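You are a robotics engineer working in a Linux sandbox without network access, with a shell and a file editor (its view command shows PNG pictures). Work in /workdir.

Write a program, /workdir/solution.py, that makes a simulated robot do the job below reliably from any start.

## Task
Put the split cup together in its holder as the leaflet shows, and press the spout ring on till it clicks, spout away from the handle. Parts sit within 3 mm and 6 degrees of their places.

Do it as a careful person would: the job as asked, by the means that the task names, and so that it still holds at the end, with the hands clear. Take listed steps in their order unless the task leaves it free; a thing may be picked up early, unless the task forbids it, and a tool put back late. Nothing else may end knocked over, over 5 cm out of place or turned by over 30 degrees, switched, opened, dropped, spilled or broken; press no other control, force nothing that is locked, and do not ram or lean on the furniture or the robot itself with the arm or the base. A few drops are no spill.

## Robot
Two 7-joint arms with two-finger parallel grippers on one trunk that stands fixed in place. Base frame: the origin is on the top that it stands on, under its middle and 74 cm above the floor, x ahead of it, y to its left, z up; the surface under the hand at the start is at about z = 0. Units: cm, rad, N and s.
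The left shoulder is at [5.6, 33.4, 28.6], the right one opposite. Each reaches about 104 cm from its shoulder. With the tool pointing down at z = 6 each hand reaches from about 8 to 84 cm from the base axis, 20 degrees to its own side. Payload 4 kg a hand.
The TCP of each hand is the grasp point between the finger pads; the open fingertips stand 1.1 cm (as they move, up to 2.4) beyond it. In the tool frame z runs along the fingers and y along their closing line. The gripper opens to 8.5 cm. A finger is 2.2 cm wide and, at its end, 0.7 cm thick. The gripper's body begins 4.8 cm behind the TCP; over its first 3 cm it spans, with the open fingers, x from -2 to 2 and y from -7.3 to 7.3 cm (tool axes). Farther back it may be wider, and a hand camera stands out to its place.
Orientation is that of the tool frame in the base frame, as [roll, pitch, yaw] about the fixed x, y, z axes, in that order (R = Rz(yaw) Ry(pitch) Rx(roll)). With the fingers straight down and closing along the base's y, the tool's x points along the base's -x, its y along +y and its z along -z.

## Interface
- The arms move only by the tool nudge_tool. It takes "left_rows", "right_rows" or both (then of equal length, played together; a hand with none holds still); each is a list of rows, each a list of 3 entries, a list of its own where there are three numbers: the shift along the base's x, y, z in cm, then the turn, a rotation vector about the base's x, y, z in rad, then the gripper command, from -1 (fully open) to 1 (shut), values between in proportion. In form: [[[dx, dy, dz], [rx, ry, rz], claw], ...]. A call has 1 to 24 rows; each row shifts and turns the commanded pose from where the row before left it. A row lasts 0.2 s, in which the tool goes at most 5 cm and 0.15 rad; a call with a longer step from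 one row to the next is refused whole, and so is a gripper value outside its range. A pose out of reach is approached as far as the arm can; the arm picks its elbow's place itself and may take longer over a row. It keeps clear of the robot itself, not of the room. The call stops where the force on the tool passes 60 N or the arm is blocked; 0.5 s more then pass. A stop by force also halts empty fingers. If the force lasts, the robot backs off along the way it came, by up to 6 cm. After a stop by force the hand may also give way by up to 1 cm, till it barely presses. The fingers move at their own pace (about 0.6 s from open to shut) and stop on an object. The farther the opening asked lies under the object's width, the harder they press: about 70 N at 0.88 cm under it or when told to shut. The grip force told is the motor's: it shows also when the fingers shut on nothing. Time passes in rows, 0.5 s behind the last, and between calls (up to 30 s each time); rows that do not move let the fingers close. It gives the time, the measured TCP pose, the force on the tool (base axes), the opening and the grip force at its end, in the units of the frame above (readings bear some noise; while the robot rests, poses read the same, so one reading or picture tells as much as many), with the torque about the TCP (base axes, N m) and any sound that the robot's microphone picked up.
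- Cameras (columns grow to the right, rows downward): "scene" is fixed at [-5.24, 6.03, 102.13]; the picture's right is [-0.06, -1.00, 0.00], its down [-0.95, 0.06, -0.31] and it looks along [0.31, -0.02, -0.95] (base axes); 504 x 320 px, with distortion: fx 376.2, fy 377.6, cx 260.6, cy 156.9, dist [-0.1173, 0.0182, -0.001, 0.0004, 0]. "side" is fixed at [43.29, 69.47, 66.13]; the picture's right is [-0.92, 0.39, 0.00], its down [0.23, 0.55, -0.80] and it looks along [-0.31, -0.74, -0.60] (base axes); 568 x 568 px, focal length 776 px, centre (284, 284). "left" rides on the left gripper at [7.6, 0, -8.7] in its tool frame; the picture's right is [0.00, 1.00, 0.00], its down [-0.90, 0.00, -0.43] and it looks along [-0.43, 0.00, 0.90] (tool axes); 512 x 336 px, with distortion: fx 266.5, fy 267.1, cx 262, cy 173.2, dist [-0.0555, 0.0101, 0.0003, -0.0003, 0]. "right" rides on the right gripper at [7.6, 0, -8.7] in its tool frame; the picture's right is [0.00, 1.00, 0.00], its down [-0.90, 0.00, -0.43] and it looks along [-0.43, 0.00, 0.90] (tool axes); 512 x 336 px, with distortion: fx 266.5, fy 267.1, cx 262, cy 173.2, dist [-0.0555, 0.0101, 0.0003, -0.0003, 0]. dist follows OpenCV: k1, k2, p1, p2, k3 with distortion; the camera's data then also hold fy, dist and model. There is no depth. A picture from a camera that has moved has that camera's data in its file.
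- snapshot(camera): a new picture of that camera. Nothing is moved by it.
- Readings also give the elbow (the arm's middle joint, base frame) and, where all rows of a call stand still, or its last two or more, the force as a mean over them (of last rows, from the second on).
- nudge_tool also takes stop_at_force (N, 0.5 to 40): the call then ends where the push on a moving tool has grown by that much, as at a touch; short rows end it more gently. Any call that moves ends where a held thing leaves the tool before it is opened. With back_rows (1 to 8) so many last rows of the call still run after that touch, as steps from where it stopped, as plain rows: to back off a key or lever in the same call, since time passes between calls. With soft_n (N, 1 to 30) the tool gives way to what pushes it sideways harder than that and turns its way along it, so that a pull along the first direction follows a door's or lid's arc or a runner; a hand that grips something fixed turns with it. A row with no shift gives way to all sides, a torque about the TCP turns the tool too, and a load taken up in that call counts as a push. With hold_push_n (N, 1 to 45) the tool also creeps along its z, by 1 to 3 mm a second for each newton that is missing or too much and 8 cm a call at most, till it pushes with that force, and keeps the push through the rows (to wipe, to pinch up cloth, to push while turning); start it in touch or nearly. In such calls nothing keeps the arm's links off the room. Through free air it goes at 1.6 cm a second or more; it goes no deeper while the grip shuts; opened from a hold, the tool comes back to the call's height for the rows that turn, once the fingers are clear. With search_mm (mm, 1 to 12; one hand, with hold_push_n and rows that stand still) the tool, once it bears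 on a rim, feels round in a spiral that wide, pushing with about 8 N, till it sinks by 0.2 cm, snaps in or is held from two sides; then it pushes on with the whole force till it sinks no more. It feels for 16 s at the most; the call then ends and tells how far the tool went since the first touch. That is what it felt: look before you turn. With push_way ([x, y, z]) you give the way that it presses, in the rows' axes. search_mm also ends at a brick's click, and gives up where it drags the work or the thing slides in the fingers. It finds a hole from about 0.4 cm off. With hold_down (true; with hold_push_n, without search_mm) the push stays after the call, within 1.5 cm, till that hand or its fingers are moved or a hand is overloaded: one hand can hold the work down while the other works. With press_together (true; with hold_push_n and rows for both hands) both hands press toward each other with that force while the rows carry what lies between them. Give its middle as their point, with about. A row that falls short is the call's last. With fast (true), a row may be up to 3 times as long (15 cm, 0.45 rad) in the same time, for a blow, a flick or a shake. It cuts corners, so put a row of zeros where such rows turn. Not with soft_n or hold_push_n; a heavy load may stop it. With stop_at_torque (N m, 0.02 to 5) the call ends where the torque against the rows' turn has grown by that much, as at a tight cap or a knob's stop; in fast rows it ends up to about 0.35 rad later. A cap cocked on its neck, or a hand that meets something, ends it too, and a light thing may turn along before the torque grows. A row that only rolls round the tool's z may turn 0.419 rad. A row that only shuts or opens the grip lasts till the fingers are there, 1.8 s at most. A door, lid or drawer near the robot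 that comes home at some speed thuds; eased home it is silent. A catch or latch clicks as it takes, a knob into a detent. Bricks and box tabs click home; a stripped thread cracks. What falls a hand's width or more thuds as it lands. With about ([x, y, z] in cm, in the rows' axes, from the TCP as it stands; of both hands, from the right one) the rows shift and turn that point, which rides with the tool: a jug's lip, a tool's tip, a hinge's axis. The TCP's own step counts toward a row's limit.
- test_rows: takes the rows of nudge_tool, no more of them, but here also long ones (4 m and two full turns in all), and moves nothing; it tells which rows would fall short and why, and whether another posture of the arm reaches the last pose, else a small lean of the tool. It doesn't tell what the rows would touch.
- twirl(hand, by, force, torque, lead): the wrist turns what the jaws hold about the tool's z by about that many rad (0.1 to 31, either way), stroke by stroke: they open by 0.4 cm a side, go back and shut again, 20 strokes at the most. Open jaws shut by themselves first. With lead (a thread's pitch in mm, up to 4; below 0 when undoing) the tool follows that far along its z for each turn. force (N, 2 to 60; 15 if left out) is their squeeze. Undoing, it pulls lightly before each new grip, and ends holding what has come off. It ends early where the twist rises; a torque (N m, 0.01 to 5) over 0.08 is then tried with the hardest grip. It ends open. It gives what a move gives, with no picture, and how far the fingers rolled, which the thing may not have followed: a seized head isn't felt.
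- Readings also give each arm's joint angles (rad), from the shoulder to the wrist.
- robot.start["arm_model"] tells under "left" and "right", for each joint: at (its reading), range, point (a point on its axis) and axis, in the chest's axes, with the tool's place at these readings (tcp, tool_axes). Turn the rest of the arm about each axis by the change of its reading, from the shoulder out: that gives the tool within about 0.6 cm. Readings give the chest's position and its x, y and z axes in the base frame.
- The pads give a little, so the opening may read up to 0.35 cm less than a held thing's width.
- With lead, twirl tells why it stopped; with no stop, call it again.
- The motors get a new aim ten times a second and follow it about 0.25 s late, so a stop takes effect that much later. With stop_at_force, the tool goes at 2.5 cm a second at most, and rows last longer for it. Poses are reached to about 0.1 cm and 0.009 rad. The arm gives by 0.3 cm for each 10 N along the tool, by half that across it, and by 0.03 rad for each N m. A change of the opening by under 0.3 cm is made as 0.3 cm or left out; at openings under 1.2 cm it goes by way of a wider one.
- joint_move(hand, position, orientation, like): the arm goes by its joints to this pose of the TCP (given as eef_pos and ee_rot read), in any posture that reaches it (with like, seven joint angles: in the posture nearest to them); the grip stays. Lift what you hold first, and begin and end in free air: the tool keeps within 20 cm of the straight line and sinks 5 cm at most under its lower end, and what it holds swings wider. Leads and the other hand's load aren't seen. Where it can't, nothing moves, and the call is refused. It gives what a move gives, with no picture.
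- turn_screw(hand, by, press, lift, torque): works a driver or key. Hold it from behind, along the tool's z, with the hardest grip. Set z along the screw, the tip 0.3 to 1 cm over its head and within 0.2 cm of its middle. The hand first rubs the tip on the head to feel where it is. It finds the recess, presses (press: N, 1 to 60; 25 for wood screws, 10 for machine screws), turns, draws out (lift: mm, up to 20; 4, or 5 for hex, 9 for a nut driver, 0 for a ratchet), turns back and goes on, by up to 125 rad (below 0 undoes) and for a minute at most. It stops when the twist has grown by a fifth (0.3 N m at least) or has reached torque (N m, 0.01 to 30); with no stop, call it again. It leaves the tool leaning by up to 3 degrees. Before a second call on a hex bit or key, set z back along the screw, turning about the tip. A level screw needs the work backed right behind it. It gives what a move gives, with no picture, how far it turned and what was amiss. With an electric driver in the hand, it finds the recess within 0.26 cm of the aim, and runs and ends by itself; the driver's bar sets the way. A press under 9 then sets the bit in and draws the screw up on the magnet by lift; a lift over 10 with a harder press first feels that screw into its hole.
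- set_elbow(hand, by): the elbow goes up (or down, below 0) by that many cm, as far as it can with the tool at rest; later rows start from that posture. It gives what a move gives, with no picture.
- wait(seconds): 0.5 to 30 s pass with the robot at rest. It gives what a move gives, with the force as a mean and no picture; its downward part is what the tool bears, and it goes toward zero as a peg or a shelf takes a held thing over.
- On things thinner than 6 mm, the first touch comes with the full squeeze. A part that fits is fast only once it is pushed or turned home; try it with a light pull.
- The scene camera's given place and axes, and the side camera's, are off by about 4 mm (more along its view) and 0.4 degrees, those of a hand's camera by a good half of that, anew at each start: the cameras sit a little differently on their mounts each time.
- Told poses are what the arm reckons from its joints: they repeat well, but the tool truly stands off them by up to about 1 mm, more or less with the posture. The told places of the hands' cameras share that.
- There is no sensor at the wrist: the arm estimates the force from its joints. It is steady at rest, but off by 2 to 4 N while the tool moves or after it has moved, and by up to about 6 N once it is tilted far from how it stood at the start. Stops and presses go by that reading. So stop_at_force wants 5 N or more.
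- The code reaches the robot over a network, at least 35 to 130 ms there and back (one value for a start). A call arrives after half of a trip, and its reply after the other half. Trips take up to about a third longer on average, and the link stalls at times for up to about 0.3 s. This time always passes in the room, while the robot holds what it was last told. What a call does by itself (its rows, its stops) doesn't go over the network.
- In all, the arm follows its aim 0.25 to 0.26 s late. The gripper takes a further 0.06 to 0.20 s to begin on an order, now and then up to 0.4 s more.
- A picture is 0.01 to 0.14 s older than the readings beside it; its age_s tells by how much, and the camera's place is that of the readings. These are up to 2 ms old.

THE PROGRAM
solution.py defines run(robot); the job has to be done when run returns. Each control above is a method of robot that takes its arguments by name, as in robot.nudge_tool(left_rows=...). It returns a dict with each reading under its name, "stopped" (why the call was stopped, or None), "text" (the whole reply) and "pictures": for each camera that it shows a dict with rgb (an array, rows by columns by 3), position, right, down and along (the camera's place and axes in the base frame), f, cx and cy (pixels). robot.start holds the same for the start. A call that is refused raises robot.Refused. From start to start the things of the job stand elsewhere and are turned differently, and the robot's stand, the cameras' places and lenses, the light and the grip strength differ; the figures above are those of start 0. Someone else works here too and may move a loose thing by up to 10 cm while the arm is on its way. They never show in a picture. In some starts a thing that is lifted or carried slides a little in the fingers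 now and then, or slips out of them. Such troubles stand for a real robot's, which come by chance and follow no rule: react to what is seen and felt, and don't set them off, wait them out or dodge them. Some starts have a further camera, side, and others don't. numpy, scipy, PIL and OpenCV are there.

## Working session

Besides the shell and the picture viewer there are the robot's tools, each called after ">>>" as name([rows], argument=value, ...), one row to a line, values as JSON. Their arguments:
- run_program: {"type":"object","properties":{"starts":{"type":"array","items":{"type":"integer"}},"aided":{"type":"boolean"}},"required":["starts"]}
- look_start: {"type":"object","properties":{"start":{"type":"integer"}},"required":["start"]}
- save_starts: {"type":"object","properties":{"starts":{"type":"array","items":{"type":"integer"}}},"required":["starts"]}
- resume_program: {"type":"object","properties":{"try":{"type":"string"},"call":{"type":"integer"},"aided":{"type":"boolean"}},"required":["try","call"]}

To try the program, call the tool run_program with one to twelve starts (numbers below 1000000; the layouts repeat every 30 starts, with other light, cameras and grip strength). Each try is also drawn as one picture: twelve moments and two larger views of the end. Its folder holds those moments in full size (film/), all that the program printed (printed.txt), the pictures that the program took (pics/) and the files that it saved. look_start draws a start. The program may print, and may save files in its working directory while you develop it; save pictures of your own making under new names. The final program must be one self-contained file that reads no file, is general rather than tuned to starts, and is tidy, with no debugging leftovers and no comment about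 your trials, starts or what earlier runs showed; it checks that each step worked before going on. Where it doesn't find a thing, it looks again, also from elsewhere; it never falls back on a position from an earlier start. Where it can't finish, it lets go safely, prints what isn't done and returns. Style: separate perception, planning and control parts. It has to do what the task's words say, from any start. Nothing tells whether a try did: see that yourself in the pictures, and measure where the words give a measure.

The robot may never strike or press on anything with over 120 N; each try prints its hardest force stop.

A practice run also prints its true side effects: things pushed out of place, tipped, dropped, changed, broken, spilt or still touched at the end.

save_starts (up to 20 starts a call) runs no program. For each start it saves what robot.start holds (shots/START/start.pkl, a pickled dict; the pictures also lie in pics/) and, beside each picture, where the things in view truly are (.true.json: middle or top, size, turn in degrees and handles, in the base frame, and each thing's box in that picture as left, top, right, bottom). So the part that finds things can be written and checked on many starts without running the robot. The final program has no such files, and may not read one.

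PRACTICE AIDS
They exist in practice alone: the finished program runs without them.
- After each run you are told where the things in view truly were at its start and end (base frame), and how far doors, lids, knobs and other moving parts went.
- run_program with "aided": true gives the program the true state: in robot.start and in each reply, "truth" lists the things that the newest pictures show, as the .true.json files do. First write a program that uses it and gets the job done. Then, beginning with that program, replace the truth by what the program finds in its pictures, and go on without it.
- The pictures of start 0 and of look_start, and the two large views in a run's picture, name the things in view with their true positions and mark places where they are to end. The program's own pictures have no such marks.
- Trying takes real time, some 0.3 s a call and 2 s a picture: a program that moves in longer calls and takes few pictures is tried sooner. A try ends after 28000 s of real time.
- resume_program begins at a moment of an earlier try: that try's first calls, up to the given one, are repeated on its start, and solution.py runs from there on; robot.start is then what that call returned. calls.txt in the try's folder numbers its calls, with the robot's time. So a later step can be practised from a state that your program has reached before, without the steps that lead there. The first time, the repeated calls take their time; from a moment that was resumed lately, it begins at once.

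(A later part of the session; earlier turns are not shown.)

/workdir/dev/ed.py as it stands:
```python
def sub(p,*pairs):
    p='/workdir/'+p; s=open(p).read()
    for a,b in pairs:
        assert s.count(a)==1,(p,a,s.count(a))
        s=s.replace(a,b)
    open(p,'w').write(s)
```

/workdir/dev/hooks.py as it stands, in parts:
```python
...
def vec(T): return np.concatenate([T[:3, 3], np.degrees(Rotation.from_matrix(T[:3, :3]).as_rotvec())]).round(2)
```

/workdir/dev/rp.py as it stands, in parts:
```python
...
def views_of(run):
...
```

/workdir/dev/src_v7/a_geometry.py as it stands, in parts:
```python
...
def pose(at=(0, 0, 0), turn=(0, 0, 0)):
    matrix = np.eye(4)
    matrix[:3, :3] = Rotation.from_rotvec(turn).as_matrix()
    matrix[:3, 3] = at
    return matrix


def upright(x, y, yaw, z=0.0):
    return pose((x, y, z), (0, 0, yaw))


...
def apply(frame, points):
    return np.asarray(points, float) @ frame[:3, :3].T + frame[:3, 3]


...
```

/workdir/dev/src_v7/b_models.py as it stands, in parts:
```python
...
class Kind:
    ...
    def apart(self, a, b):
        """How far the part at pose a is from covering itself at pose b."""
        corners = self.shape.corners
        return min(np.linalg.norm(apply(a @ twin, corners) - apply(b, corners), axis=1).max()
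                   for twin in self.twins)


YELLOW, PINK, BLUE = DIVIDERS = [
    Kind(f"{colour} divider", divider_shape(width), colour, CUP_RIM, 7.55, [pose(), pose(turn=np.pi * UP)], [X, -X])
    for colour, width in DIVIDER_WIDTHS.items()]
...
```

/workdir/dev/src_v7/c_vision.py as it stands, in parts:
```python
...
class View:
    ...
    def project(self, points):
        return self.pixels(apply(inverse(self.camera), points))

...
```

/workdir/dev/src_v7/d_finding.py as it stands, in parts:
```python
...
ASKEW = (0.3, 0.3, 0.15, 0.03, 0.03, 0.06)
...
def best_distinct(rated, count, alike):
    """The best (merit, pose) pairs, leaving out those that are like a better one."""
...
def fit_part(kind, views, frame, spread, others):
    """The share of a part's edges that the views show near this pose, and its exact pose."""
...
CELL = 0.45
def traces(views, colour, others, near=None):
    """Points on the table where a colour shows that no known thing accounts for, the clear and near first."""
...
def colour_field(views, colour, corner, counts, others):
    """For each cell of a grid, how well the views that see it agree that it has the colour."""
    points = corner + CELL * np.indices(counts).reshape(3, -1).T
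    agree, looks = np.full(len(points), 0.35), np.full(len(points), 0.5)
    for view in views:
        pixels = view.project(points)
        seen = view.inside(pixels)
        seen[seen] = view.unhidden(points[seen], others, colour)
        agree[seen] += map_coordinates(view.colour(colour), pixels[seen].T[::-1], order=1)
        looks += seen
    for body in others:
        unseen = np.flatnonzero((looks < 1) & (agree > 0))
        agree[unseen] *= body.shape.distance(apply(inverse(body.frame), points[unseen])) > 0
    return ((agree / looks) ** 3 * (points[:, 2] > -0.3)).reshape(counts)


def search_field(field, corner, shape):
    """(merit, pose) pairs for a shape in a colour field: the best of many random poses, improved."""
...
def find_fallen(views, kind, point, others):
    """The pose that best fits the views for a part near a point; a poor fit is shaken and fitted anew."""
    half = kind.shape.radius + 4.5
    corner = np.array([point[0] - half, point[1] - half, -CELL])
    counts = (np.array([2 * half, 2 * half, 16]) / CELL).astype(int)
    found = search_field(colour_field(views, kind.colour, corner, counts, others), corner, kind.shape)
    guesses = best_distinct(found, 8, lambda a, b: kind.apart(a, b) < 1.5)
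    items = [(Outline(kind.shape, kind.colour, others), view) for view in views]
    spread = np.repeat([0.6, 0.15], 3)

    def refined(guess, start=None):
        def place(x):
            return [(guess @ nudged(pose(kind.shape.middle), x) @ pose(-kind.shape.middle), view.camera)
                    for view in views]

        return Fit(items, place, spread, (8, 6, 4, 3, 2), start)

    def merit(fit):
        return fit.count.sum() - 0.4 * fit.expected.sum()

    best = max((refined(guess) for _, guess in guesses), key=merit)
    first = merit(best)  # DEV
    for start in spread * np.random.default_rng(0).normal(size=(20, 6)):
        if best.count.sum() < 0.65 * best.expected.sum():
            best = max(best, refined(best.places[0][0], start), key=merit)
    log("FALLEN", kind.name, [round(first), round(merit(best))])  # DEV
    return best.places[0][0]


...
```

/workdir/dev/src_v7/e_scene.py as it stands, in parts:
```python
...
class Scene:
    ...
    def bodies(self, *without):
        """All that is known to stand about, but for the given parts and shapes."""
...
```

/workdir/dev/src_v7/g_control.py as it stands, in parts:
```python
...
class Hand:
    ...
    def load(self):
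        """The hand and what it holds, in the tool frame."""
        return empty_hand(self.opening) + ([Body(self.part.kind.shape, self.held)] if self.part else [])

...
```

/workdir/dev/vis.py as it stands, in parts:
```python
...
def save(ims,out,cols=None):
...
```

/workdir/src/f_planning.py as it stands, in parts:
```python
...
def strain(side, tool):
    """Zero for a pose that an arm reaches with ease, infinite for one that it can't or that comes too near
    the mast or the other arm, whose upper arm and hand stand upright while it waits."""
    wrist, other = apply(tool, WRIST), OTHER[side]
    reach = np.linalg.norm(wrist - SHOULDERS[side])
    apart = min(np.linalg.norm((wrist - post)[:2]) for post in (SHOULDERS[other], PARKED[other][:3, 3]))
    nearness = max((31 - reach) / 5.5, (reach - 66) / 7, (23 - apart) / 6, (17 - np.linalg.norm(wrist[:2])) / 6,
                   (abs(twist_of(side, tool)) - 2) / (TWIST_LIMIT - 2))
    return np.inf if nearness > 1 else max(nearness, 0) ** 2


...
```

```bash
cd /workdir; sed -i 's|(17 - np.linalg.norm(wrist\[:2\])) / 6|(14.5 - np.linalg.norm(wrist[:2])) / 4|' src/f_planning.py; grep -n "14.5 - " src/f_planning.py; grep -n -E "FALLEN|FOUND|TRACES|TROUBLE|ATGOAL|snapshot|^CAL|^SCENE|^PLAN" runs/033_start191/log.txt | cut -c1-260 | sed -n 14,75p; cat dev/t24.py; cat dev/t16.py
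```

```text
78:    nearness = max((31 - reach) / 5.5, (reach - 66) / 7, (23 - apart) / 6, (14.5 - np.linalg.norm(wrist[:2])) / 4,
44:SCENE [('yellow divider', array([ 29.66,  27.73, 151.54])), ('pink divider', array([ 32.45,  26.17, 151.46])), ('pink divider', array([ 26.85,  29.25, 151.37])), ('blue divider', array([ 21.14,  32.37, 151.41])), ('blue divider', array([ 23.99,  30.71, 151.
48:PLAN left 0.16 yellow divider [ 29.66  27.73   0.66  -0.48  -0.09 151.54] grip 2.4 4.2 0.0 tilt 0.19 0.2 to [20.1  5.1  5.8]
51:   #62 snapshot {'camera': 'left'} pic 12
54:   #64 snapshot {'camera': 'left'} pic 13
62:TROUBLE DROPPED
67:   #76 snapshot {'camera': 'right'} pic 14
69:   #79 snapshot {'camera': 'right'} pic 15
74:   #86 snapshot {'camera': 'left'} pic 16
76:   #89 snapshot {'camera': 'left'} pic 17
81:   #93 snapshot {'camera': 'scene'} pic 18
82:TRACES yellow divider [[23.1, 22.5, 2.0]] [20.32  5.08 32.61]
85:   #97 snapshot {'camera': 'left'} pic 19
87:   #100 snapshot {'camera': 'left'} pic 20
91:   #105 snapshot {'camera': 'left'} pic 21
93:FALLEN yellow divider [317, 317]
94:FOUND yellow divider 0.71 [ 24.1   16.23   4.73 -89.94   1.57  -1.53] askew
95:SCENE [('yellow divider', array([24.1 , 16.23, -1.53])), ('pink divider', array([ 32.45,  26.21, 151.19])), ('pink divider', array([ 27.02,  29.46, 151.51])), ('blue divider', array([ 21.14,  32.39, 151.1 ])), ('blue divider', array([ 23.98,  30.74, 151.41]
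99:PLAN right 16.79 yellow divider [ 24.1   16.23   4.73 -89.94   1.57  -1.53] grip 0.3 2.2 0.0 tilt 0.39 0.85 to [ 43.4 -27.5   3.6]
102:   #115 snapshot {'camera': 'right'} pic 22
105:   #117 snapshot {'camera': 'right'} pic 23
142:   #154 snapshot {'camera': 'right'} pic 24
144:   #157 snapshot {'camera': 'right'} pic 25
146:   #160 snapshot {'camera': 'right'} pic 26
148:FALLEN yellow divider [194, 194]
149:FOUND yellow divider 0.78 [ 38.3  -27.25   0.17  -1.03  90.     1.04] flat
150:PLAN right 5.98 yellow divider [ 38.3  -27.25   0.17  -1.03  90.     1.04] grip 7.5 8.5 0.8 tilt 0.0 0.0 to [ 44.  -26.    0.2]
153:   #166 snapshot {'camera': 'right'} pic 27
156:   #168 snapshot {'camera': 'right'} pic 28
173:   #185 snapshot {'camera': 'right'} pic 29
175:   #188 snapshot {'camera': 'right'} pic 30
177:   #191 snapshot {'camera': 'right'} pic 31
179:FALLEN yellow divider [219, 219]
180:FOUND yellow divider 0.77 [  47.39  -29.26    0.15 -100.65   41.98  100.66] flat
183:PLAN left 4.4 yellow divider [  47.39  -29.26    0.15 -100.65   41.98  100.66] grip 2.4 4.2 1.2 tilt 0.8 0.77 to [20.1  5.1  5.8]
186:   #200 snapshot {'camera': 'left'} pic 32
189:   #202 snapshot {'camera': 'left'} pic 33
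198:TROUBLE the yellow divider slipped out of the fingers
203:   #216 snapshot {'camera': 'right'} pic 34
205:   #219 snapshot {'camera': 'right'} pic 35
210:   #226 snapshot {'camera': 'left'} pic 36
212:   #229 snapshot {'camera': 'left'} pic 37
217:   #233 snapshot {'camera': 'scene'} pic 38
218:TRACES yellow divider [[22.0, 5.1, 2.0], [14.8, 4.7, 2.0], [18.7, -2.4, 2.0]] [22.16  5.14 31.82]
221:   #237 snapshot {'camera': 'left'} pic 39
223:   #240 snapshot {'camera': 'left'} pic 40
225:   #243 snapshot {'camera': 'left'} pic 41
227:ATGOAL 0.06 [-0.21  0.01  0.03 -0.01 -0.17  0.18]
228:FALLEN yellow divider [0, 0]
229:FOUND yellow divider 0.06 [19.84  5.08  1.11 -0.02 -0.17  0.34] askew
232:   #247 snapshot {'camera': 'left'} pic 42
234:   #250 snapshot {'camera': 'left'} pic 43
238:   #256 snapshot {'camera': 'right'} pic 44
240:ATGOAL 0.23 [-0.16 -0.    0.03  0.   -0.12  2.46]
241:FALLEN yellow divider [0, 0]
242:FOUND yellow divider 0.23 [19.9   5.07  1.1  -0.   -0.12  2.62] askew
247:   #263 snapshot {'camera': 'left'} pic 45
249:   #266 snapshot {'camera': 'left'} pic 46
253:   #272 snapshot {'camera': 'right'} pic 47
255:ATGOAL 0.22 [-0.35 -0.03  0.11  0.02 -0.27  1.96]
256:FALLEN yellow divider [0, 0]
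257:FOUND yellow divider 0.22 [19.7   5.04  1.18  0.02 -0.27  2.12] askew
262:   #279 snapshot {'camera': 'left'} pic 48
from rp import *
get,cup=views_of('032_start140'); sc=Scene(); sc.cup=cup; sc.rack=upright(26.3,24.0,np.radians(7))
kind=YELLOW; point=np.array([25,10,1.]); others=sc.bodies(sc.parts[0]); model=Outline(kind.shape,kind.colour,others)
for sel in ((19,20,21,14,15,16,17),(22,23,24,14,15,16,17),(19,20,21)):
    views=[get(n) for n in sel]
    fr=find_fallen(views,kind,point,others); r=np.random.default_rng(0); best=(-1e9,fr)
    for k in range(14):
        guess=best[1]
        def place(x): return [(guess @ nudged(pose(kind.shape.middle), x) @ pose(-kind.shape.middle), view.camera) for view in views]
        sp=np.array((0.6, 0.6, 0.6, 0.15, 0.15, 0.15)); t=time.time()
        fit = Fit([(model, view) for view in views], place, sp, (8, 6, 4, 3, 2), start=sp*r.normal(size=6)*0.8)
        s=fit.count.sum() - 0.4 * fit.expected.sum(); f=fit.places[0][0]
        print(round(s),fit.support.round(2),apply(f,kind.shape.middle).round(1),f[:3,0].round(2),round(time.time()-t,1))
        if s>best[0]: best=(s,f)
from p0 import *
import pickle
def load(f):
    D=pickle.load(open(f,'rb')); sc=Scene(); sc.leaflet,sc.cup,sc.rack=D['leaflet'],D['cup'],D['rack']
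    for i,(p,q) in enumerate(zip(sc.parts,D['parts'])): p.where=q[0]; p.placed=q[2] and i!=D['lost']
    mk=lambda L:[View(p,t,o).correct(m) for s,p,t,o,m,tr in L]
    return D,sc,sc.parts[D['lost']],mk(D['far']),mk(D['near'])
FILES=sorted(glob.glob('../runs/014*/drop*.pkl'))
if __name__=='__main__':
  ims=[]; res={}
  sel=[int(a) for a in sys.argv[1:]] or range(len(FILES))
  for n in sel:
    f=FILES[n]; D,sc,part,far,near=load(f); T=D['truth']; t=time.time()
    if not T: print(n,'no truth'); continue
    c=np.array(T['centre']); pts=traces(far,part.kind.colour,sc.bodies(part)); t1=time.time()-t
    d=[round(float(np.linalg.norm(p[:2]-c[:2])),1) for p in pts]
    pt=pts[int(np.argmin(d))] if d and min(d)<8 else c
    import p0; out=[]; p0.log=lambda *a: out.append(a[2])
    fr=find_fallen(near+far,part.kind,pt,sc.bodies(part)); m,fr=fit_part(part.kind,near+far,fr,ASKEW,sc.bodies(part)); res[n]=fr
    print(n,f[8:],part.kind.name,c,T['tilt'],len(near),'tr',d[:4],'| %.2f'%m,'err',(apply(fr,part.kind.shape.middle)-c).round(1),'tilt %.0f'%np.degrees(np.arccos(fr[2,2])),sorted(out[0])[::-1][:3],'%.1f %.1f'%(t1,time.time()-t),flush=True)
    v=(near+far)[1]; im=np.clip(v.image,0,255).astype(np.uint8).copy()
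    px=v.project(apply(fr,part.kind.shape.points))
    for q in px: cv2.circle(im,tuple(q.round().astype(int)),0,(0,255,0),1)
    ims.append(cv2.getRectSubPix(im,(170,170),tuple(v.project(c))))
  vis.save(ims,'../v/m.png',7)
  pickle.dump(res,open('fallen.pkl','wb'))
```

```bash
cd /workdir; grep -n -E "FALLEN|FOUND|TRACES|TROUBLE|ATGOAL|^PLAN" runs/033_start191/log.txt | cut -c1-200 | sed -n 20,60p; cat > /tmp/e.py <<'EOF'
from ed import sub
sub('src/d_finding.py',
('''    def merit(fit):
        return fit.count.sum() - 0.4 * fit.expected.sum()
''','''    def merit(fit):
        return fit.expected.sum() > 40, fit.count.sum() - 0.4 * fit.expected.sum()
'''),
('''[round(first), round(merit(best))]''','''[round(first[1]), round(merit(best)[1])]'''),
('''    """The pose that best fits the views for a part near a point; a poor fit is shaken and fitted anew."""''',
'''    """The visible pose that best fits the views for a part near a point; a poor fit is shaken and fitted anew."""'''))
EOF
PYTHONPATH=dev python3 /tmp/e.py; cat > dev/t26.py <<'EOF'
from rp import *
get,cup=views_of('033_start191'); sc=Scene(); sc.cup=cup; sc.rack=upright(26.85,29.25,np.radians(151.5))
kind=YELLOW; others=sc.bodies(sc.parts[0]); ims=[]
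for sel,pt in (((39,40,41,34,35,36,37),(22,5.1,2)),((42,43,44,34,35,36,37),(14.8,4.7,2)),((45,46,47,34,35,36,37),(18.7,-2.4,2))):
    views=[get(n) for n in sel]; t=time.time()
    fr=find_fallen(views,kind,np.array(pt),others); m,fr=fit_part(kind,views,fr,ASKEW,others); print(round(m,2),vec(fr),round(time.time()-t,1))
    for v in views[:3]:
        im=np.clip(v.image,0,255).astype(np.uint8).copy()
        for q in v.project(apply(fr,kind.shape.points)): cv2.circle(im,tuple(q.round().astype(int)),0,(0,255,0),1)
        ims.append(cv2.resize(cv2.getRectSubPix(im,(200,200),tuple(v.project(np.array([20,5,6.])))),None,fx=1.5,fy=1.5))
vis.save(ims,'../v/m.png',3)
EOF
cd dev; python3 t26.py
```

```text
242:FOUND yellow divider 0.23 [19.9   5.07  1.1  -0.   -0.12  2.62] askew
255:ATGOAL 0.22 [-0.35 -0.03  0.11  0.02 -0.27  1.96]
256:FALLEN yellow divider [0, 0]
257:FOUND yellow divider 0.22 [19.7   5.04  1.18  0.02 -0.27  2.12] askew
268:ATGOAL 0.15 [-0.32  0.01  0.08 -0.01 -0.25 -2.02]
269:FALLEN yellow divider [0, 0]
270:FOUND yellow divider 0.15 [19.73  5.07  1.15 -0.02 -0.25 -1.86] askew
289:TRACES yellow divider [[14.5, 4.7, 2.0], [18.7, -2.4, 2.0], [21.8, 5.3, 2.0]] [22.16  5.14 31.82]
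300:ATGOAL 0.15 [-0.12  0.    0.02  0.   -0.08  2.09]
301:FALLEN yellow divider [0, 0]
302:FOUND yellow divider 0.15 [19.94  5.07  1.1  -0.   -0.09  2.25] askew
315:ATGOAL 0.18 [-0.3   0.03  0.09 -0.03 -0.24 -1.1 ]
316:FALLEN yellow divider [0, 0]
317:FOUND yellow divider 0.18 [19.75  5.09  1.16 -0.03 -0.24 -0.94] askew
328:ATGOAL 0.08 [-0.21  0.    0.04 -0.01 -0.17 -1.12]
329:FALLEN yellow divider [0, 0]
330:FOUND yellow divider 0.08 [19.84  5.07  1.12 -0.01 -0.17 -0.96] askew
339:ATGOAL 0.13 [-0.3  -0.    0.08 -0.   -0.24 -1.57]
340:FALLEN yellow divider [0, 0]
341:FOUND yellow divider 0.13 [19.75  5.06  1.16 -0.01 -0.24 -1.41] askew
343:TROUBLE no yellow divider is in sight
362:TRACES yellow divider [[18.8, -2.5, 2.0], [20.3, 5.0, 2.0]] [22.16  5.14 31.82]
373:ATGOAL 0.35 [-0.36 -0.02  0.12  0.02 -0.27  3.18]
374:FALLEN yellow divider [0, 0]
375:FOUND yellow divider 0.35 [19.69  5.05  1.2   0.01 -0.27  3.34] askew
386:ATGOAL 0.25 [-0.34  0.01  0.1  -0.01 -0.27  2.72]
387:FALLEN yellow divider [0, 0]
388:FOUND yellow divider 0.25 [19.71  5.08  1.18 -0.01 -0.27  2.88] askew
397:ATGOAL 0.25 [-0.34  0.01  0.09 -0.   -0.27  2.7 ]
398:FALLEN yellow divider [-10, -10]
399:FOUND yellow divider 0.25 [19.71  5.07  1.16 -0.01 -0.27  2.86] askew
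418:TRACES yellow divider [[21.0, 10.0, 2.0], [20.9, 0.6, 2.0], [19.7, 5.1, 2.0]] [22.16  5.14 31.82]
427:ATGOAL 0.19 [-0.33  0.01  0.09 -0.01 -0.25  2.44]
428:FALLEN yellow divider [0, 0]
429:FOUND yellow divider 0.19 [19.72  5.08  1.16 -0.01 -0.25  2.6 ] askew
438:ATGOAL 0.14 [-0.2   0.    0.05 -0.01 -0.16 -1.51]
439:FALLEN yellow divider [0, 0]
440:FOUND yellow divider 0.14 [19.85  5.07  1.12 -0.01 -0.16 -1.35] askew
449:ATGOAL 0.17 [-0.27 -0.01  0.08  0.01 -0.21 -0.83]
450:FALLEN yellow divider [0, 0]
451:FOUND yellow divider 0.17 [19.79  5.05  1.15  0.   -0.22 -0.67] askew
FALLEN yellow divider [-56, -56]
0.0 [  24.23    1.2     3.58 -110.38    2.04   17.16] 11.3
FALLEN yellow divider [-18, -18]
0.0 [ 16.78   5.04   0.05  25.35  87.93 -25.01] 11.3
FALLEN yellow divider [-36, -36]
0.0 [18.4   3.55  0.03  0.58 90.36 -0.77] 10.9
```

View /workdir/v/m.png

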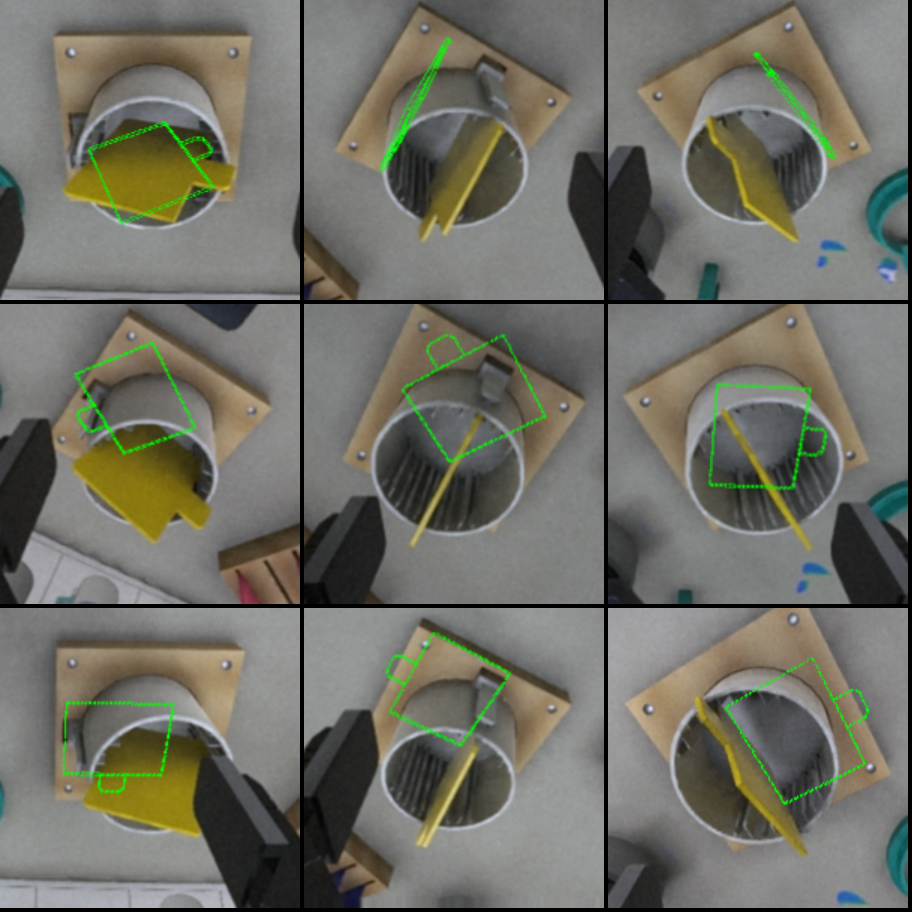

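```bash
cd /workdir; grep -n -E "FALLEN|FOUND|TRACES|TROUBLE|ATGOAL|^PLAN" runs/033_start191/log.txt | cut -c1-200 | sed -n 61,72p; sed -n 1,239p src/c_vision.py
```

```text
460:ATGOAL 0.21 [-0.36  0.01  0.11 -0.01 -0.28  2.6 ]
461:FALLEN yellow divider [0, 0]
462:FOUND yellow divider 0.21 [19.7   5.08  1.18 -0.01 -0.28  2.76] askew
464:TROUBLE no yellow divider is in sight
483:TRACES yellow divider [[18.7, -3.8, 2.0], [20.2, 4.9, 2.0]] [22.16  5.14 31.82]
494:FALLEN yellow divider [-20, -20]
495:FOUND yellow divider 0.0 [ 16.3   -0.49   0.15 -45.95  81.24  45.95] flat
506:ATGOAL 0.22 [-0.33  0.01  0.1  -0.01 -0.27  2.02]
507:FALLEN yellow divider [32, 131]
508:FOUND yellow divider 0.53 [ 19.83   1.34   6.51 -67.62   4.23   6.25] askew
512:PLAN right 11.54 yellow divider [ 19.83   1.34   6.51 -67.62   4.23   6.25] grip 0.3 2.2 0.0 tilt 0.12 0.85 to [ 34.6 -34.6   4.1]
543:FALLEN yellow divider [199, 199]


# =====================================================================================
# Perception
# =====================================================================================

# Middle and half width of the hue in degrees, then least and most saturation. Yellow and teal pale in glare.
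COLOURS = {"wood": [(32, 17, 0.15, 0.56)], "yellow": [(43, 18, 0.55, 2), (60, 10, 0.33, 2)],
           "pink": [(348, 30, 0.33, 2)], "blue": [(238, 24, 0.34, 2)],
           "teal": [(177, 17, 0.33, 2), (184, 15, 0.23, 2)]}

# Pixels between samples across an edge; the power that keeps a blurred edge in its place.
STEP, GAMMA = 0.5, 1.35


def ramp(values, middle, width):
    return np.clip((values - middle) / width + 0.5, 0, 1)


def balanced(rgb):
    """The picture with the colour cast taken out, so that the table is grey."""
    image = rgb.astype(np.float32) + 4
    pixels = image[::4, ::4].reshape(-1, 3)
    usable = (pixels.min(1) > 50) & (pixels.max(1) < 254)
    if usable.sum() < 100:
        return image
    chroma = np.log(pixels[usable] / pixels[usable][:, 1:2])
    chroma = chroma[np.abs(chroma).max(1) < max(0.4, np.median(np.abs(chroma).max(1)))]
    counts, reds, blues = np.histogram2d(chroma[:, 0], chroma[:, 2], 40, [(-0.4, 0.4)] * 2)
    red, blue = np.unravel_index(cv2.GaussianBlur(counts, (0, 0), 1.0).argmax(), counts.shape)
    return image / np.exp([reds[red] + 0.01, 0, blues[blue] + 0.01]).astype(np.float32)


class View:
    """One picture, with its camera's lens and place."""

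    def __init__(self, picture, tool=None, opening=None):
        self.image = balanced(picture["rgb"])
        self.focal = np.array([picture["f"], picture.get("fy", picture["f"])])
        self.centre = np.array([picture["cx"], picture["cy"]])
        self.lens = np.array(picture.get("dist", np.zeros(5)), float)
        self.told = np.eye(4)
        axes = np.column_stack([picture["right"], picture["down"], picture["along"]])
        self.told[:3, :3] = Rotation.from_matrix(axes).as_matrix()
        self.told[:3, 3] = picture["position"]
        self.camera, self.tool = self.told, tool
        self.fingers = [] if tool is None else [Body(Shape(finger_solids(opening), 5), tool)]
        self._hsv = cv2.cvtColor(cv2.GaussianBlur(self.image, (0, 0), 0.5) / 255, cv2.COLOR_RGB2HSV)
        self._maps = {}

    def correct(self, mount):
        """Allow for how the camera truly sits on its mount."""
        self.camera = self.told @ mount
        return self

    def colour(self, name):
        """How much each pixel has the named colour, from 0 to 1."""
        if name not in self._maps:
            hue, saturation, value = cv2.split(self._hsv)
            self._maps[name] = ramp(value, 0.07, 0.04) * np.max(
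                [ramp(-np.abs((hue - middle + 180) % 360 - 180), -half, 8) * ramp(-saturation, -most, 0.1)
                 * ramp(saturation, least, 0.4 * min(least, 0.35)) for middle, half, least, most in COLOURS[name]], 0)
        return self._maps[name]

    def pixels(self, local):
        """Pixels of points given in the camera's frame."""
        depth = np.maximum(local[..., 2], 1e-3)
        x, y = np.clip(local[..., 0] / depth, -1.6, 1.6), np.clip(local[..., 1] / depth, -1.6, 1.6)
        k1, k2, p1, p2, k3 = self.lens
        r2 = x * x + y * y
        scale = 1 + r2 * (k1 + r2 * (k2 + r2 * k3))
        bent = np.stack([x * scale + 2 * p1 * x * y + p2 * (r2 + 2 * x * x),
                         y * scale + p1 * (r2 + 2 * y * y) + 2 * p2 * x * y], -1)
        return bent * self.focal + self.centre

    def project(self, points):
        return self.pixels(apply(inverse(self.camera), points))

    def on_level(self, pixels, height):
        """The points at this height that the pixels show, and their depths."""
        matrix = np.array([[self.focal[0], 0, self.centre[0]], [0, self.focal[1], self.centre[1]], [0, 0, 1]])
        rays = cv2.undistortPoints(np.reshape(pixels, (-1, 1, 2)).astype(float), matrix, self.lens)[:, 0]
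        rays = np.column_stack([rays, np.ones(len(rays))]) @ self.camera[:3, :3].T
        depths = (height - self.camera[2, 3]) / np.minimum(rays[:, 2], -1e-3)
        return self.camera[:3, 3] + rays * depths[:, None], depths

    def inside(self, pixels, border=0):
        size = np.array(self.image.shape[1::-1])
        return np.all((pixels >= border) & (pixels <= size - 1 - border), -1)

    def unhidden(self, points, others=(), colour=None):
        """Which points have no finger or other body before them, and not that colour right behind."""
        nearest, blends = np.full(len(points), np.inf), np.zeros(len(points), bool)
        for margin, group in ((0.3, self.fingers), (0.15, others)):
            for body in group:
                back = inverse(body.frame)
                hit = body.shape.first_hit(apply(back, self.camera[:3, 3]), apply(back, points), margin)
                blends[hit < nearest] = colour is not None and body.colour == colour
                nearest = np.minimum(nearest, hit)
        return (nearest > 1) & ~blends

    def shows(self, body, others):
        """The share of a body's visible edges that have its colour just inside them."""
        shape = body.shape
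        points = apply(body.frame, shape.points - 0.17 * unit(shape.normals_a + shape.normals_b))
        pixels = self.project(points)
        pixels = pixels[self.inside(pixels) & self.unhidden(points, others)]
        return sample(self.colour(body.colour), pixels[None]).mean() if len(pixels) > 8 else 0.0


def sample(image, pixels):
    pixels = pixels.astype(np.float32)
    return cv2.remap(image, pixels[..., 0], pixels[..., 1], cv2.INTER_LINEAR,
                     borderMode=cv2.BORDER_REPLICATE)


def steepest_fall(profiles, allowed):
    """Index, with a fraction, and size of the steepest fall in each row."""
    offsets = np.arange(-4, 5)
    kernel = (-offsets * np.exp(-0.5 * (offsets * STEP / 0.6) ** 2)).astype(np.float32)
    fall = cv2.filter2D(profiles.astype(np.float32), -1, kernel[None] / kernel[:4].sum(),
                        borderType=cv2.BORDER_REPLICATE)
    peak = np.zeros(fall.shape, bool)
    peak[:, 1:-1] = (fall[:, 1:-1] >= fall[:, :-2]) & (fall[:, 1:-1] > fall[:, 2:])
    merit = fall * peak * allowed
    best = np.clip(merit.argmax(1), 1, fall.shape[1] - 2)
    rows = np.arange(len(fall))
    before, at, after = (fall[rows, best + k] for k in (-1, 0, 1))
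    fraction = np.clip(0.5 * (before - after) / np.minimum(before - 2 * at + after, -1e-9), -0.5, 0.5)
    return best + fraction, np.where(merit.max(1) > 0, at, 0)


class Outline:
    """The silhouette of a coloured shape."""

    def __init__(self, shape, colour, others=()):
        self.shape, self.colour, self.others = shape, colour, others

    def edges(self, view, eye):
        return self.shape.outline(eye, 1 / view.focal[0])

    def locate(self, view, lines, offsets, reach):
        """Along each line of pixels, where the colour ends, and whether it clearly does."""
        rows = np.arange(len(lines))[:, None]
        kernel = np.array([[1, 1, 1, 1, 0, 0, 0, -1, -1, -1, -1]], np.float32) / 4
        drop = cv2.filter2D(sample(view.colour(self.colour), lines), -1, kernel,
                            borderType=cv2.BORDER_REPLICATE)
        rough = (drop * (np.abs(offsets) <= reach) * (1 - 0.4 * (offsets / reach) ** 2)).argmax(1)
        rough = np.clip(rough, 6, len(offsets) - 7)[:, None]
        colours = 255 * (sample(view.image, lines) / 255) ** GAMMA
        inner = colours[rows, rough + np.arange(-6, -3)].mean(1)
        outer = unit(colours[rows, rough + np.arange(4, 7)].mean(1) + 2.5)
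        own = unit(inner - np.sum(inner * outer, 1, keepdims=True) * outer)
        near = np.abs(np.arange(len(offsets)) - rough) <= 4
        index, size = steepest_fall(np.sum(colours * own[:, None], 2), near)
        return offsets[0] + index * STEP, (drop[rows, rough][:, 0] > 0.4) & (size > 1.0)


class Rim:
    """The middle line of the cup's rim, which is lighter than what lies to either side."""

    def __init__(self, others=()):
        self.others, self.colour = others, None

    def edges(self, view, eye):
        radial = revolve([(1, 0)], np.arange(180) * 2 * np.pi / 180)
        return radial * RIM_MIDDLE + UP * CUP_RIM, np.cross(UP, radial), radial

    def locate(self, view, lines, offsets, reach):
        light = sample(view.image, lines).min(2)
        kernel = np.array([[-1, -1, -1, 0, 0, 2, 2, 2, 0, 0, -1, -1, -1]], np.float32)
        ridge = cv2.filter2D(light, -1, kernel, borderType=cv2.BORDER_REPLICATE)
        crest = (ridge * (np.abs(offsets) <= reach) * (1 - 0.4 * (offsets / reach) ** 2)).argmax(1)
        steps = np.arange(len(offsets)) - crest[:, None]
        outer, fall = steepest_fall(light, (steps >= 0) & (steps <= 6))
        inner, rise = steepest_fall(-light, (steps <= 0) & (steps >= -6))
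        return offsets[0] + (inner + outer) / 2 * STEP, np.minimum(rise, fall) > 0.04 * light.max(1)


class Match:
    """A model's edge points, each paired with the edge found beside it in a picture."""

    def __init__(self, model, view, frame, camera, reach):
        self.view = view
        to_camera = inverse(camera) @ frame
        points, tangents, out = model.edges(view, inverse(to_camera)[:3, 3])
        at, ahead, outside = (view.pixels(apply(to_camera, points + 0.02 * way))
                              for way in (0, tangents, out))
        normals = unit((ahead - at)[:, ::-1] * [1, -1])
        normals *= np.sign(np.sum(normals * (outside - at), 1))[:, None]
        seen = view.inside(at, 4)
        seen[seen] = view.unhidden(apply(view.camera @ to_camera, points[seen]), model.others, model.colour)
        points, at, normals = points[seen], at[seen], normals[seen]
        self.expected = len(points)
        shift, found = np.zeros(0), np.zeros(0, bool)
        if self.expected:
            offsets = np.arange(-reach - 3, reach + 3.01, STEP)
            lines = at[:, None] + offsets[None, :, None] * normals[:, None]
            shift, found = model.locate(view, lines, offsets, reach)
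        self.points, self.normals = points[found], normals[found]
        self.targets = at[found] + shift[found, None] * self.normals

    def errors(self, frame, camera):
        at = self.view.pixels(apply(inverse(camera) @ frame, self.points))
        return np.sum((at - self.targets) * self.normals, 1)


class Fit:
    """Numbers that make models' edges fall on the pictures' edges.

    items are (model, view) pairs; place(x) gives a (model pose, camera pose) pair for each.
    spread says how far from zero each number is expected to lie. Afterwards x holds the numbers,
    support the share of each item's edge points that was confirmed and count their number.
    """

    def __init__(self, items, place, spread, reaches=(8, 5, 3, 2, 2), start=None):
        spread = np.asarray(spread, float)
        self.x = np.zeros(len(spread)) if start is None else np.array(start, float)
        for reach in reaches:
            self.matches = [Match(model, view, *poses, reach)
                            for (model, view), poses in zip(items, place(self.x))]
            for scale in (reach / 2, reach / 3, reach / 4, reach / 5):
                self._descend(place, spread, scale)
        self.places = place(self.x)
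        self.count = np.array([np.sum(np.abs(match.errors(*poses)) < 1.0)
                               for match, poses in zip(self.matches, self.places)])
        self.expected = np.array([match.expected for match in self.matches])
        self.support = self.count / np.maximum(self.expected, 1)

    def _errors(self, places):
        return np.concatenate([match.errors(*poses) for match, poses in zip(self.matches, places)])

    def _descend(self, place, spread, scale):
        errors = self._errors(place(self.x))
        slopes = np.column_stack([(self._errors(place(self.x + 1e-4 * axis)) - errors) / 1e-4
                                  for axis in np.eye(len(self.x))])
        weights = 1 / (1 + (errors / scale) ** 2) ** 2 / max(1.0, scale) ** 2
        stiffness = slopes.T @ (slopes * weights[:, None]) + np.diag(spread ** -2)
        self.x = self.x - np.linalg.solve(stiffness, slopes.T @ (weights * errors) + self.x / spread ** 2)
```

```bash
cd /workdir/dev; cat > t27.py <<'EOF'
from rp import *
import p0
get,cup=views_of('033_start191'); sc=Scene(); sc.cup=cup; sc.rack=upright(26.85,29.25,np.radians(151.5))
kind=YELLOW; others=sc.bodies(sc.parts[0])
true=pose((19.83,1.34,6.51),np.radians([-67.62,4.23,6.25]))
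for sel,pt in (((39,40,41,34,35,36,37),(22,5.1,2)),((42,43,44,34,35,36,37),(14.8,4.7,2)),((45,46,47,34,35,36,37),(18.7,-2.4,2))):
    views=[get(n) for n in sel]; t=time.time()
    m,fr=fit_part(kind,views,true,ASKEW,others); print('true',round(m,2),vec(fr))
    half = kind.shape.radius + 4.5
    corner = np.array([pt[0] - half, pt[1] - half, -CELL]); counts = (np.array([2 * half, 2 * half, 16]) / CELL).astype(int)
    F=colour_field(views, kind.colour, corner, counts, others)
    pts=apply(fr,np.array([(0,y,z) for y in np.linspace(-4,4,9) for z in np.linspace(0.5,7,7)]))
    print(map_coordinates(F,((pts-corner)/CELL).T,order=1).reshape(9,7).round(2).T)
    print('unseen',(np.abs(F-0.343)<0.002).sum(),'>0.5',(F>0.5).sum())
    found=search_field(F,corner,kind.shape)
    for mm,g in best_distinct(found, 8, lambda a, b: kind.apart(a, b) < 1.5): print('  ',round(mm,2),apply(g,kind.shape.middle).round(1),round(kind.apart(g,fr),1))
EOF
python3 t27.py
```

```text
true 0.55 [ 19.83   1.34   6.52 -67.69   4.14   6.21]
[[0.53 0.26 0.18 0.15 0.11 0.07 0.06 0.02 0.01]
 [0.45 0.34 0.26 0.21 0.08 0.08 0.06 0.03 0.01]
 [0.51 0.33 0.24 0.16 0.12 0.1  0.07 0.03 0.01]
 [0.51 0.36 0.3  0.21 0.09 0.07 0.08 0.04 0.02]
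 [0.49 0.44 0.33 0.17 0.11 0.07 0.06 0.02 0.01]
 [0.44 0.43 0.33 0.26 0.15 0.12 0.06 0.02 0.03]
 [0.39 0.4  0.38 0.34 0.27 0.18 0.09 0.06 0.01]]
unseen 1746 >0.5 249
   0.28 [22.3  4.6  0. ] 14.3
   0.27 [21.9  2.4  0. ] 16.3
   0.27 [18.  7.  0.] 16.1
   0.27 [19.6  5.7  0. ] 14.3
   0.27 [23.3  5.6  2. ] 10.1
   0.27 [17.7  5.5 -0. ] 14.8
   0.27 [24.1  3.   3.5] 15.1
   0.26 [23.6  5.7  2.5] 11.4
true 0.65 [ 19.79   1.3    6.5  -67.6    4.66   6.41]
[[0.51 0.27 0.23 0.31 0.26 0.14 0.1  0.12 0.06]
 [0.41 0.34 0.24 0.28 0.2  0.17 0.18 0.2  0.06]
 [0.44 0.29 0.21 0.25 0.21 0.16 0.14 0.2  0.09]
 [0.44 0.31 0.27 0.28 0.19 0.11 0.13 0.19 0.11]
 [0.43 0.34 0.31 0.22 0.24 0.13 0.18 0.17 0.15]
 [0.4  0.32 0.32 0.25 0.24 0.15 0.17 0.18 0.11]
 [0.33 0.36 0.24 0.23 0.33 0.21 0.17 0.1  0.05]]
unseen 1742 >0.5 31
   0.28 [21.2  7.5  0. ] 14.7
   0.28 [20.8  2.5  0. ] 15.4
   0.28 [17.3  1.8 -0. ] 17.0
   0.28 [20.5  6.6 -0. ] 14.7
   0.28 [18.   6.6 -0. ] 14.9
   0.28 [18.8  2.8 -0. ] 16.1
   0.28 [20.9  7.1  0. ] 14.7
   0.28 [19.5  3.1  0. ] 15.4
true 0.45 [ 19.84   1.22   6.47 -67.56   4.31   6.11]
[[0.23 0.33 0.14 0.12 0.07 0.06 0.02 0.01 0.  ]
 [0.25 0.34 0.18 0.11 0.05 0.05 0.05 0.06 0.02]
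 [0.35 0.28 0.13 0.08 0.05 0.07 0.04 0.04 0.01]
 [0.36 0.29 0.16 0.11 0.07 0.04 0.04 0.06 0.02]
 [0.38 0.3  0.18 0.08 0.06 0.07 0.05 0.04 0.03]
 [0.24 0.21 0.12 0.16 0.09 0.04 0.03 0.01 0.  ]
 [0.17 0.24 0.22 0.12 0.19 0.   0.   0.   0.  ]]
unseen 1319 >0.5 132
   0.28 [23.2  3.5 -0. ] 15.0
   0.28 [18.6  2.9  0. ] 15.9
   0.27 [21.6  3.8 -0. ] 14.2
   0.26 [23.1  3.1 -0. ] 13.8
   0.26 [22.   4.9 -0. ] 14.1
   0.26 [23.6  4.   0. ] 14.0
   0.26 [23.1  3.9  0. ] 14.0
   0.25 [24.7  3.2 -0. ] 16.8
```

```bash
cd /workdir; sed -i 's|points\[unseen\])) > 0$|points[unseen])) > 0.25|; s|np.full(len(points), 0.35), np.full(len(points), 0.5)|np.full(len(points), 0.27), np.full(len(points), 0.5)|' src/d_finding.py; grep -n -E "0.27\)|> 0.25$" src/d_finding.py; cd dev; python3 t26.py; python3 t16.py 2>&1 | cut -c1-200
```

```text
247:    agree, looks = np.full(len(points), 0.27), np.full(len(points), 0.5)
256:        agree[unseen] *= body.shape.distance(apply(inverse(body.frame), points[unseen])) > 0.25
FALLEN yellow divider [3, 166]
0.55 [ 19.83   1.34   6.52 -67.68   4.15   6.21] 14.2
FALLEN yellow divider [207, 212]
0.65 [ 19.79   1.3    6.5  -67.59   4.67   6.41] 12.5
FALLEN yellow divider [-40, -20]
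0.35 [ 18.92   7.38   5.11  15.86 -79.74 159.98] 14.2
0 014_start44/drop0.pkl yellow divider [22.3 -0.9  1.1] 99 3 tr [0.9] | 0.80 err [-0.1 -0.  -0.2] tilt 100 [500, 500] 0.0 8.3
1 014_start44/drop1.pkl pink divider [40.   7.1  1.5] 105 3 tr [1.4] | 0.83 err [-0.  -0.1 -0.1] tilt 105 [429, 429] 0.0 6.7
2 014_start44/drop5.pkl handle [46.6 -9.3  1. ] 90 3 tr [0.4] | 0.76 err [-0.  -0.1 -0.2] tilt 90 [515, 515] 0.1 6.8
3 014_start46/drop0.pkl yellow divider [33.9  8.6  0.2] 90 3 tr [1.4, 42.9] | 0.75 err [ 0.1 -0.  -0.3] tilt 95 [415, 415] 0.0 7.1
4 014_start46/drop4.pkl blue divider [18.5  9.6  0.2] 90 3 tr [1.3] | 0.79 err [ 0.1  0.  -0.1] tilt 91 [380, 380] 0.0 6.8
5 014_start46/drop5.pkl handle [ 17.7 -23.5   1. ] 90 3 tr [0.3] | 0.71 err [ 0.1 -0.  -0.1] tilt 94 [703, 703] 0.1 7.2
6 014_start46/drop6.pkl spout ring [ 24.1 -20.3   1.2] 0 3 tr [1.9] | 0.67 err [-0.  -0.  -0.1] tilt 0 [504, 504] 0.0 12.3
7 014_start47/drop0.pkl yellow divider [24.   5.8  1.3] 93 3 tr [0.8, 34.2] | 0.81 err [-0.2 -0.1 -0.2] tilt 90 [382, 382] 0.0 7.4
8 014_start47/drop1.pkl pink divider [34.7 16.2  0.2] 90 3 tr [0.5] | 0.82 err [-0.   0.1 -0.3] tilt 86 [492, 492] 0.0 7.2
9 014_start47/drop5.pkl handle [ 15.2 -38.2   2.2] 90 0 tr [0.2] | 0.73 err [ 0.1 -0.1 -0.1] tilt 177 [136, 136] 0.1 5.1
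10 014_start48/drop1.pkl pink divider [41.4 21.6  0.2] 90 3 tr [1.9, 69.4] | 0.72 err [-0.  -0.1 -0.2] tilt 92 [337, 337] 0.0 6.8
11 014_start48/drop5.pkl handle [ 30.  -12.9   1. ] 90 3 tr [0.3] | 0.62 err [ 0.  0. -0.] tilt 89 [510, 510] 0.1 18.0
12 014_start49/drop2.pkl pink divider [ 7.3 20.6  0.2] 90 3 tr [0.6] | 0.86 err [ 0.  -0.1 -0.1] tilt 88 [519, 519] 0.0 6.6
13 014_start49/drop3.pkl blue divider [38.9  7.9  1.4] 90 3 tr [0.8] | 0.69 err [ 0.1 -0.1  0.1] tilt 90 [275, 275] 0.0 6.3
14 014_start49/drop5.pkl handle [14.2 11.4  1. ] 90 3 tr [0.3] | 0.64 err [ 0.1 -0.1 -0. ] tilt 91 [489, 459] 0.1 17.0
15 014_start50/drop2.pkl pink divider [24.7 10.4 10.3] 51 3 tr [1.6, 10.5, 5.9, 55.3] | 0.84 err [ 0. -0.  0.] tilt 50 [374, 374] 0.0 6.6
16 014_start50/drop4.pkl blue divider [23.5 20.8  5.5] 67 3 tr [4.2] | 0.80 err [ 0.1 -0.   0.2] tilt 68 [237, 237] 0.0 5.8
17 014_start50/drop5.pkl handle [13.5 19.8  2.2] 90 3 tr [0.3, 29.5, 37.8] | 0.71 err [ 0.1 -0.  -0. ] tilt 90 [441, 441] 0.1 5.9
18 014_start50/drop6.pkl spout ring [33.6 -7.   1.2] 0 3 tr [0.3, 33.8] | 0.74 err [0.  0.1 0.1] tilt 1 [615, 615] 0.0 11.3
19 014_start51/drop3.pkl blue divider [ 6.7 59.2  0.2] 90 3 tr [2.9] | 0.84 err [-0.   0.1 -0. ] tilt 90 [181, 181] 0.0 5.3
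20 014_start51/drop5.pkl handle [22.8 -1.8  1. ] 90 3 tr [0.2] | 0.71 err [-0.   0.1  0. ] tilt 95 [737, 737] 0.1 7.3
21 014_start52/drop1.pkl pink divider [29.1 12.   1.9] 76 3 tr [0.2] | 0.76 err [-0.1 -0.1  0. ] tilt 77 [289, 289] 0.0 6.4
22 014_start52/drop4.pkl blue divider [27.6 21.6  2.8] 90 3 tr [0.7] | 0.75 err [-0.1  0.1 -0.2] tilt 90 [230, 230] 0.0 6.0
23 014_start52/drop5.pkl handle [45.3 -2.3  1. ] 90 3 tr [0.2] | 0.64 err [ 0.   0.  -0.1] tilt 92 [339, 335] 0.1 16.8
24 014_start53/drop2.pkl pink divider [24.1  4.3  8.3] 69 3 tr [22.9, 3.7, 10.5, 5.2] | 0.47 err [ 0.2  2.2 -0.7] tilt 112 [61, -9] 0.0 15.9
25 014_start53/drop3.pkl blue divider [30.6 16.8  2.7] 85 3 tr [0.2] | 0.74 err [-0.1  0.1 -0.1] tilt 86 [292, 292] 0.0 6.2
26 014_start53/drop5.pkl handle [ 24.1 -10.9   1. ] 90 3 tr [0.2] | 0.68 err [ 0.  -0.  -0.2] tilt 90 [616, 616] 0.1 8.2
```

```bash
cd /workdir/dev; cat > t28.py <<'EOF'
from rp import *
import p0, t16
cases=[]
get,cup=views_of('033_start191'); sc=Scene(); sc.cup=cup; sc.rack=upright(26.85,29.25,np.radians(151.5))
true=pose((19.83,1.34,6.51),np.radians([-67.62,4.23,6.25]))
for sel,pt in (((39,40,41,34,35,36,37),(22,5.1,2)),((42,43,44,34,35,36,37),(14.8,4.7,2)),((45,46,47,34,35,36,37),(18.7,-2.4,2))):
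    cases.append((YELLOW,[get(n) for n in sel],np.array(pt),sc.bodies(sc.parts[0]),apply(true,YELLOW.shape.middle)))
for n in (24,15,16,13,22,25):
    D,s2,part,far,near=t16.load(t16.FILES[n]); c=np.array(D['truth']['centre']); pts=traces(far,part.kind.colour,s2.bodies(part))
    pt=min(pts,key=lambda p:np.linalg.norm(p[:2]-c[:2])); cases.append((part.kind,near+far,pt,s2.bodies(part),c))
src=open('../src/d_finding.py').read()
for a,b in (('0.35','0'),('0.35','0.25'),('0.3','0.25'),('0.27','0.25'),('0.2','0.25')):
    exec(src.replace('len(points), 0.27)','len(points), %s)'%a).replace('])) > 0.25','])) > '+b),p0.__dict__); row=[]
    for kind,views,pt,others,c in cases:
        half = kind.shape.radius + 4.5
        corner = np.array([pt[0] - half, pt[1] - half, -CELL]); counts = (np.array([2 * half, 2 * half, 16]) / CELL).astype(int)
        found=p0.search_field(p0.colour_field(views, kind.colour, corner, counts, others),corner,kind.shape)
        g=best_distinct(found, 14, lambda a, b: kind.apart(a, b) < 1.5)
        d=[np.linalg.norm(apply(f,kind.shape.middle)-c) for _,f in g]; k=int(np.argmin(d)); row.append('%d:%.1f/%.1f'%(k,d[k],min(d[:8])))
    print(a,b,row,flush=True)
EOF
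python3 t28.py
```

```text
0.35 0 ['12:4.8/6.9', '3:8.4/8.4', '12:2.3/8.6', '8:0.7/0.8', '3:0.1/0.1', '0:0.2/0.2', '4:0.2/0.2', '0:0.3/0.3', '3:0.4/0.4']
0.35 0.25 ['13:0.8/1.0', '9:0.2/0.8', '8:1.5/1.6', '0:0.8/0.8', '6:0.1/0.1', '9:0.2/0.4', '1:0.2/0.2', '0:0.3/0.3', '1:0.8/0.8']
0.3 0.25 ['4:0.8/0.8', '11:0.9/1.0', '12:1.2/1.6', '11:0.4/0.7', '5:0.2/0.2', '0:0.4/0.4', '0:0.2/0.2', '0:0.2/0.2', '1:0.4/0.4']
0.27 0.25 ['13:0.8/0.9', '1:0.5/0.5', '7:1.0/1.0', '0:0.8/0.8', '2:0.1/0.1', '11:0.3/0.4', '0:0.1/0.1', '0:0.3/0.3', '13:0.7/0.9']
0.2 0.25 ['5:0.9/0.9', '7:0.4/0.4', '12:1.6/1.6', '10:0.4/0.7', '1:0.2/0.2', '0:0.4/0.4', '0:0.2/0.2', '13:0.1/0.4', '6:0.7/0.7']
```

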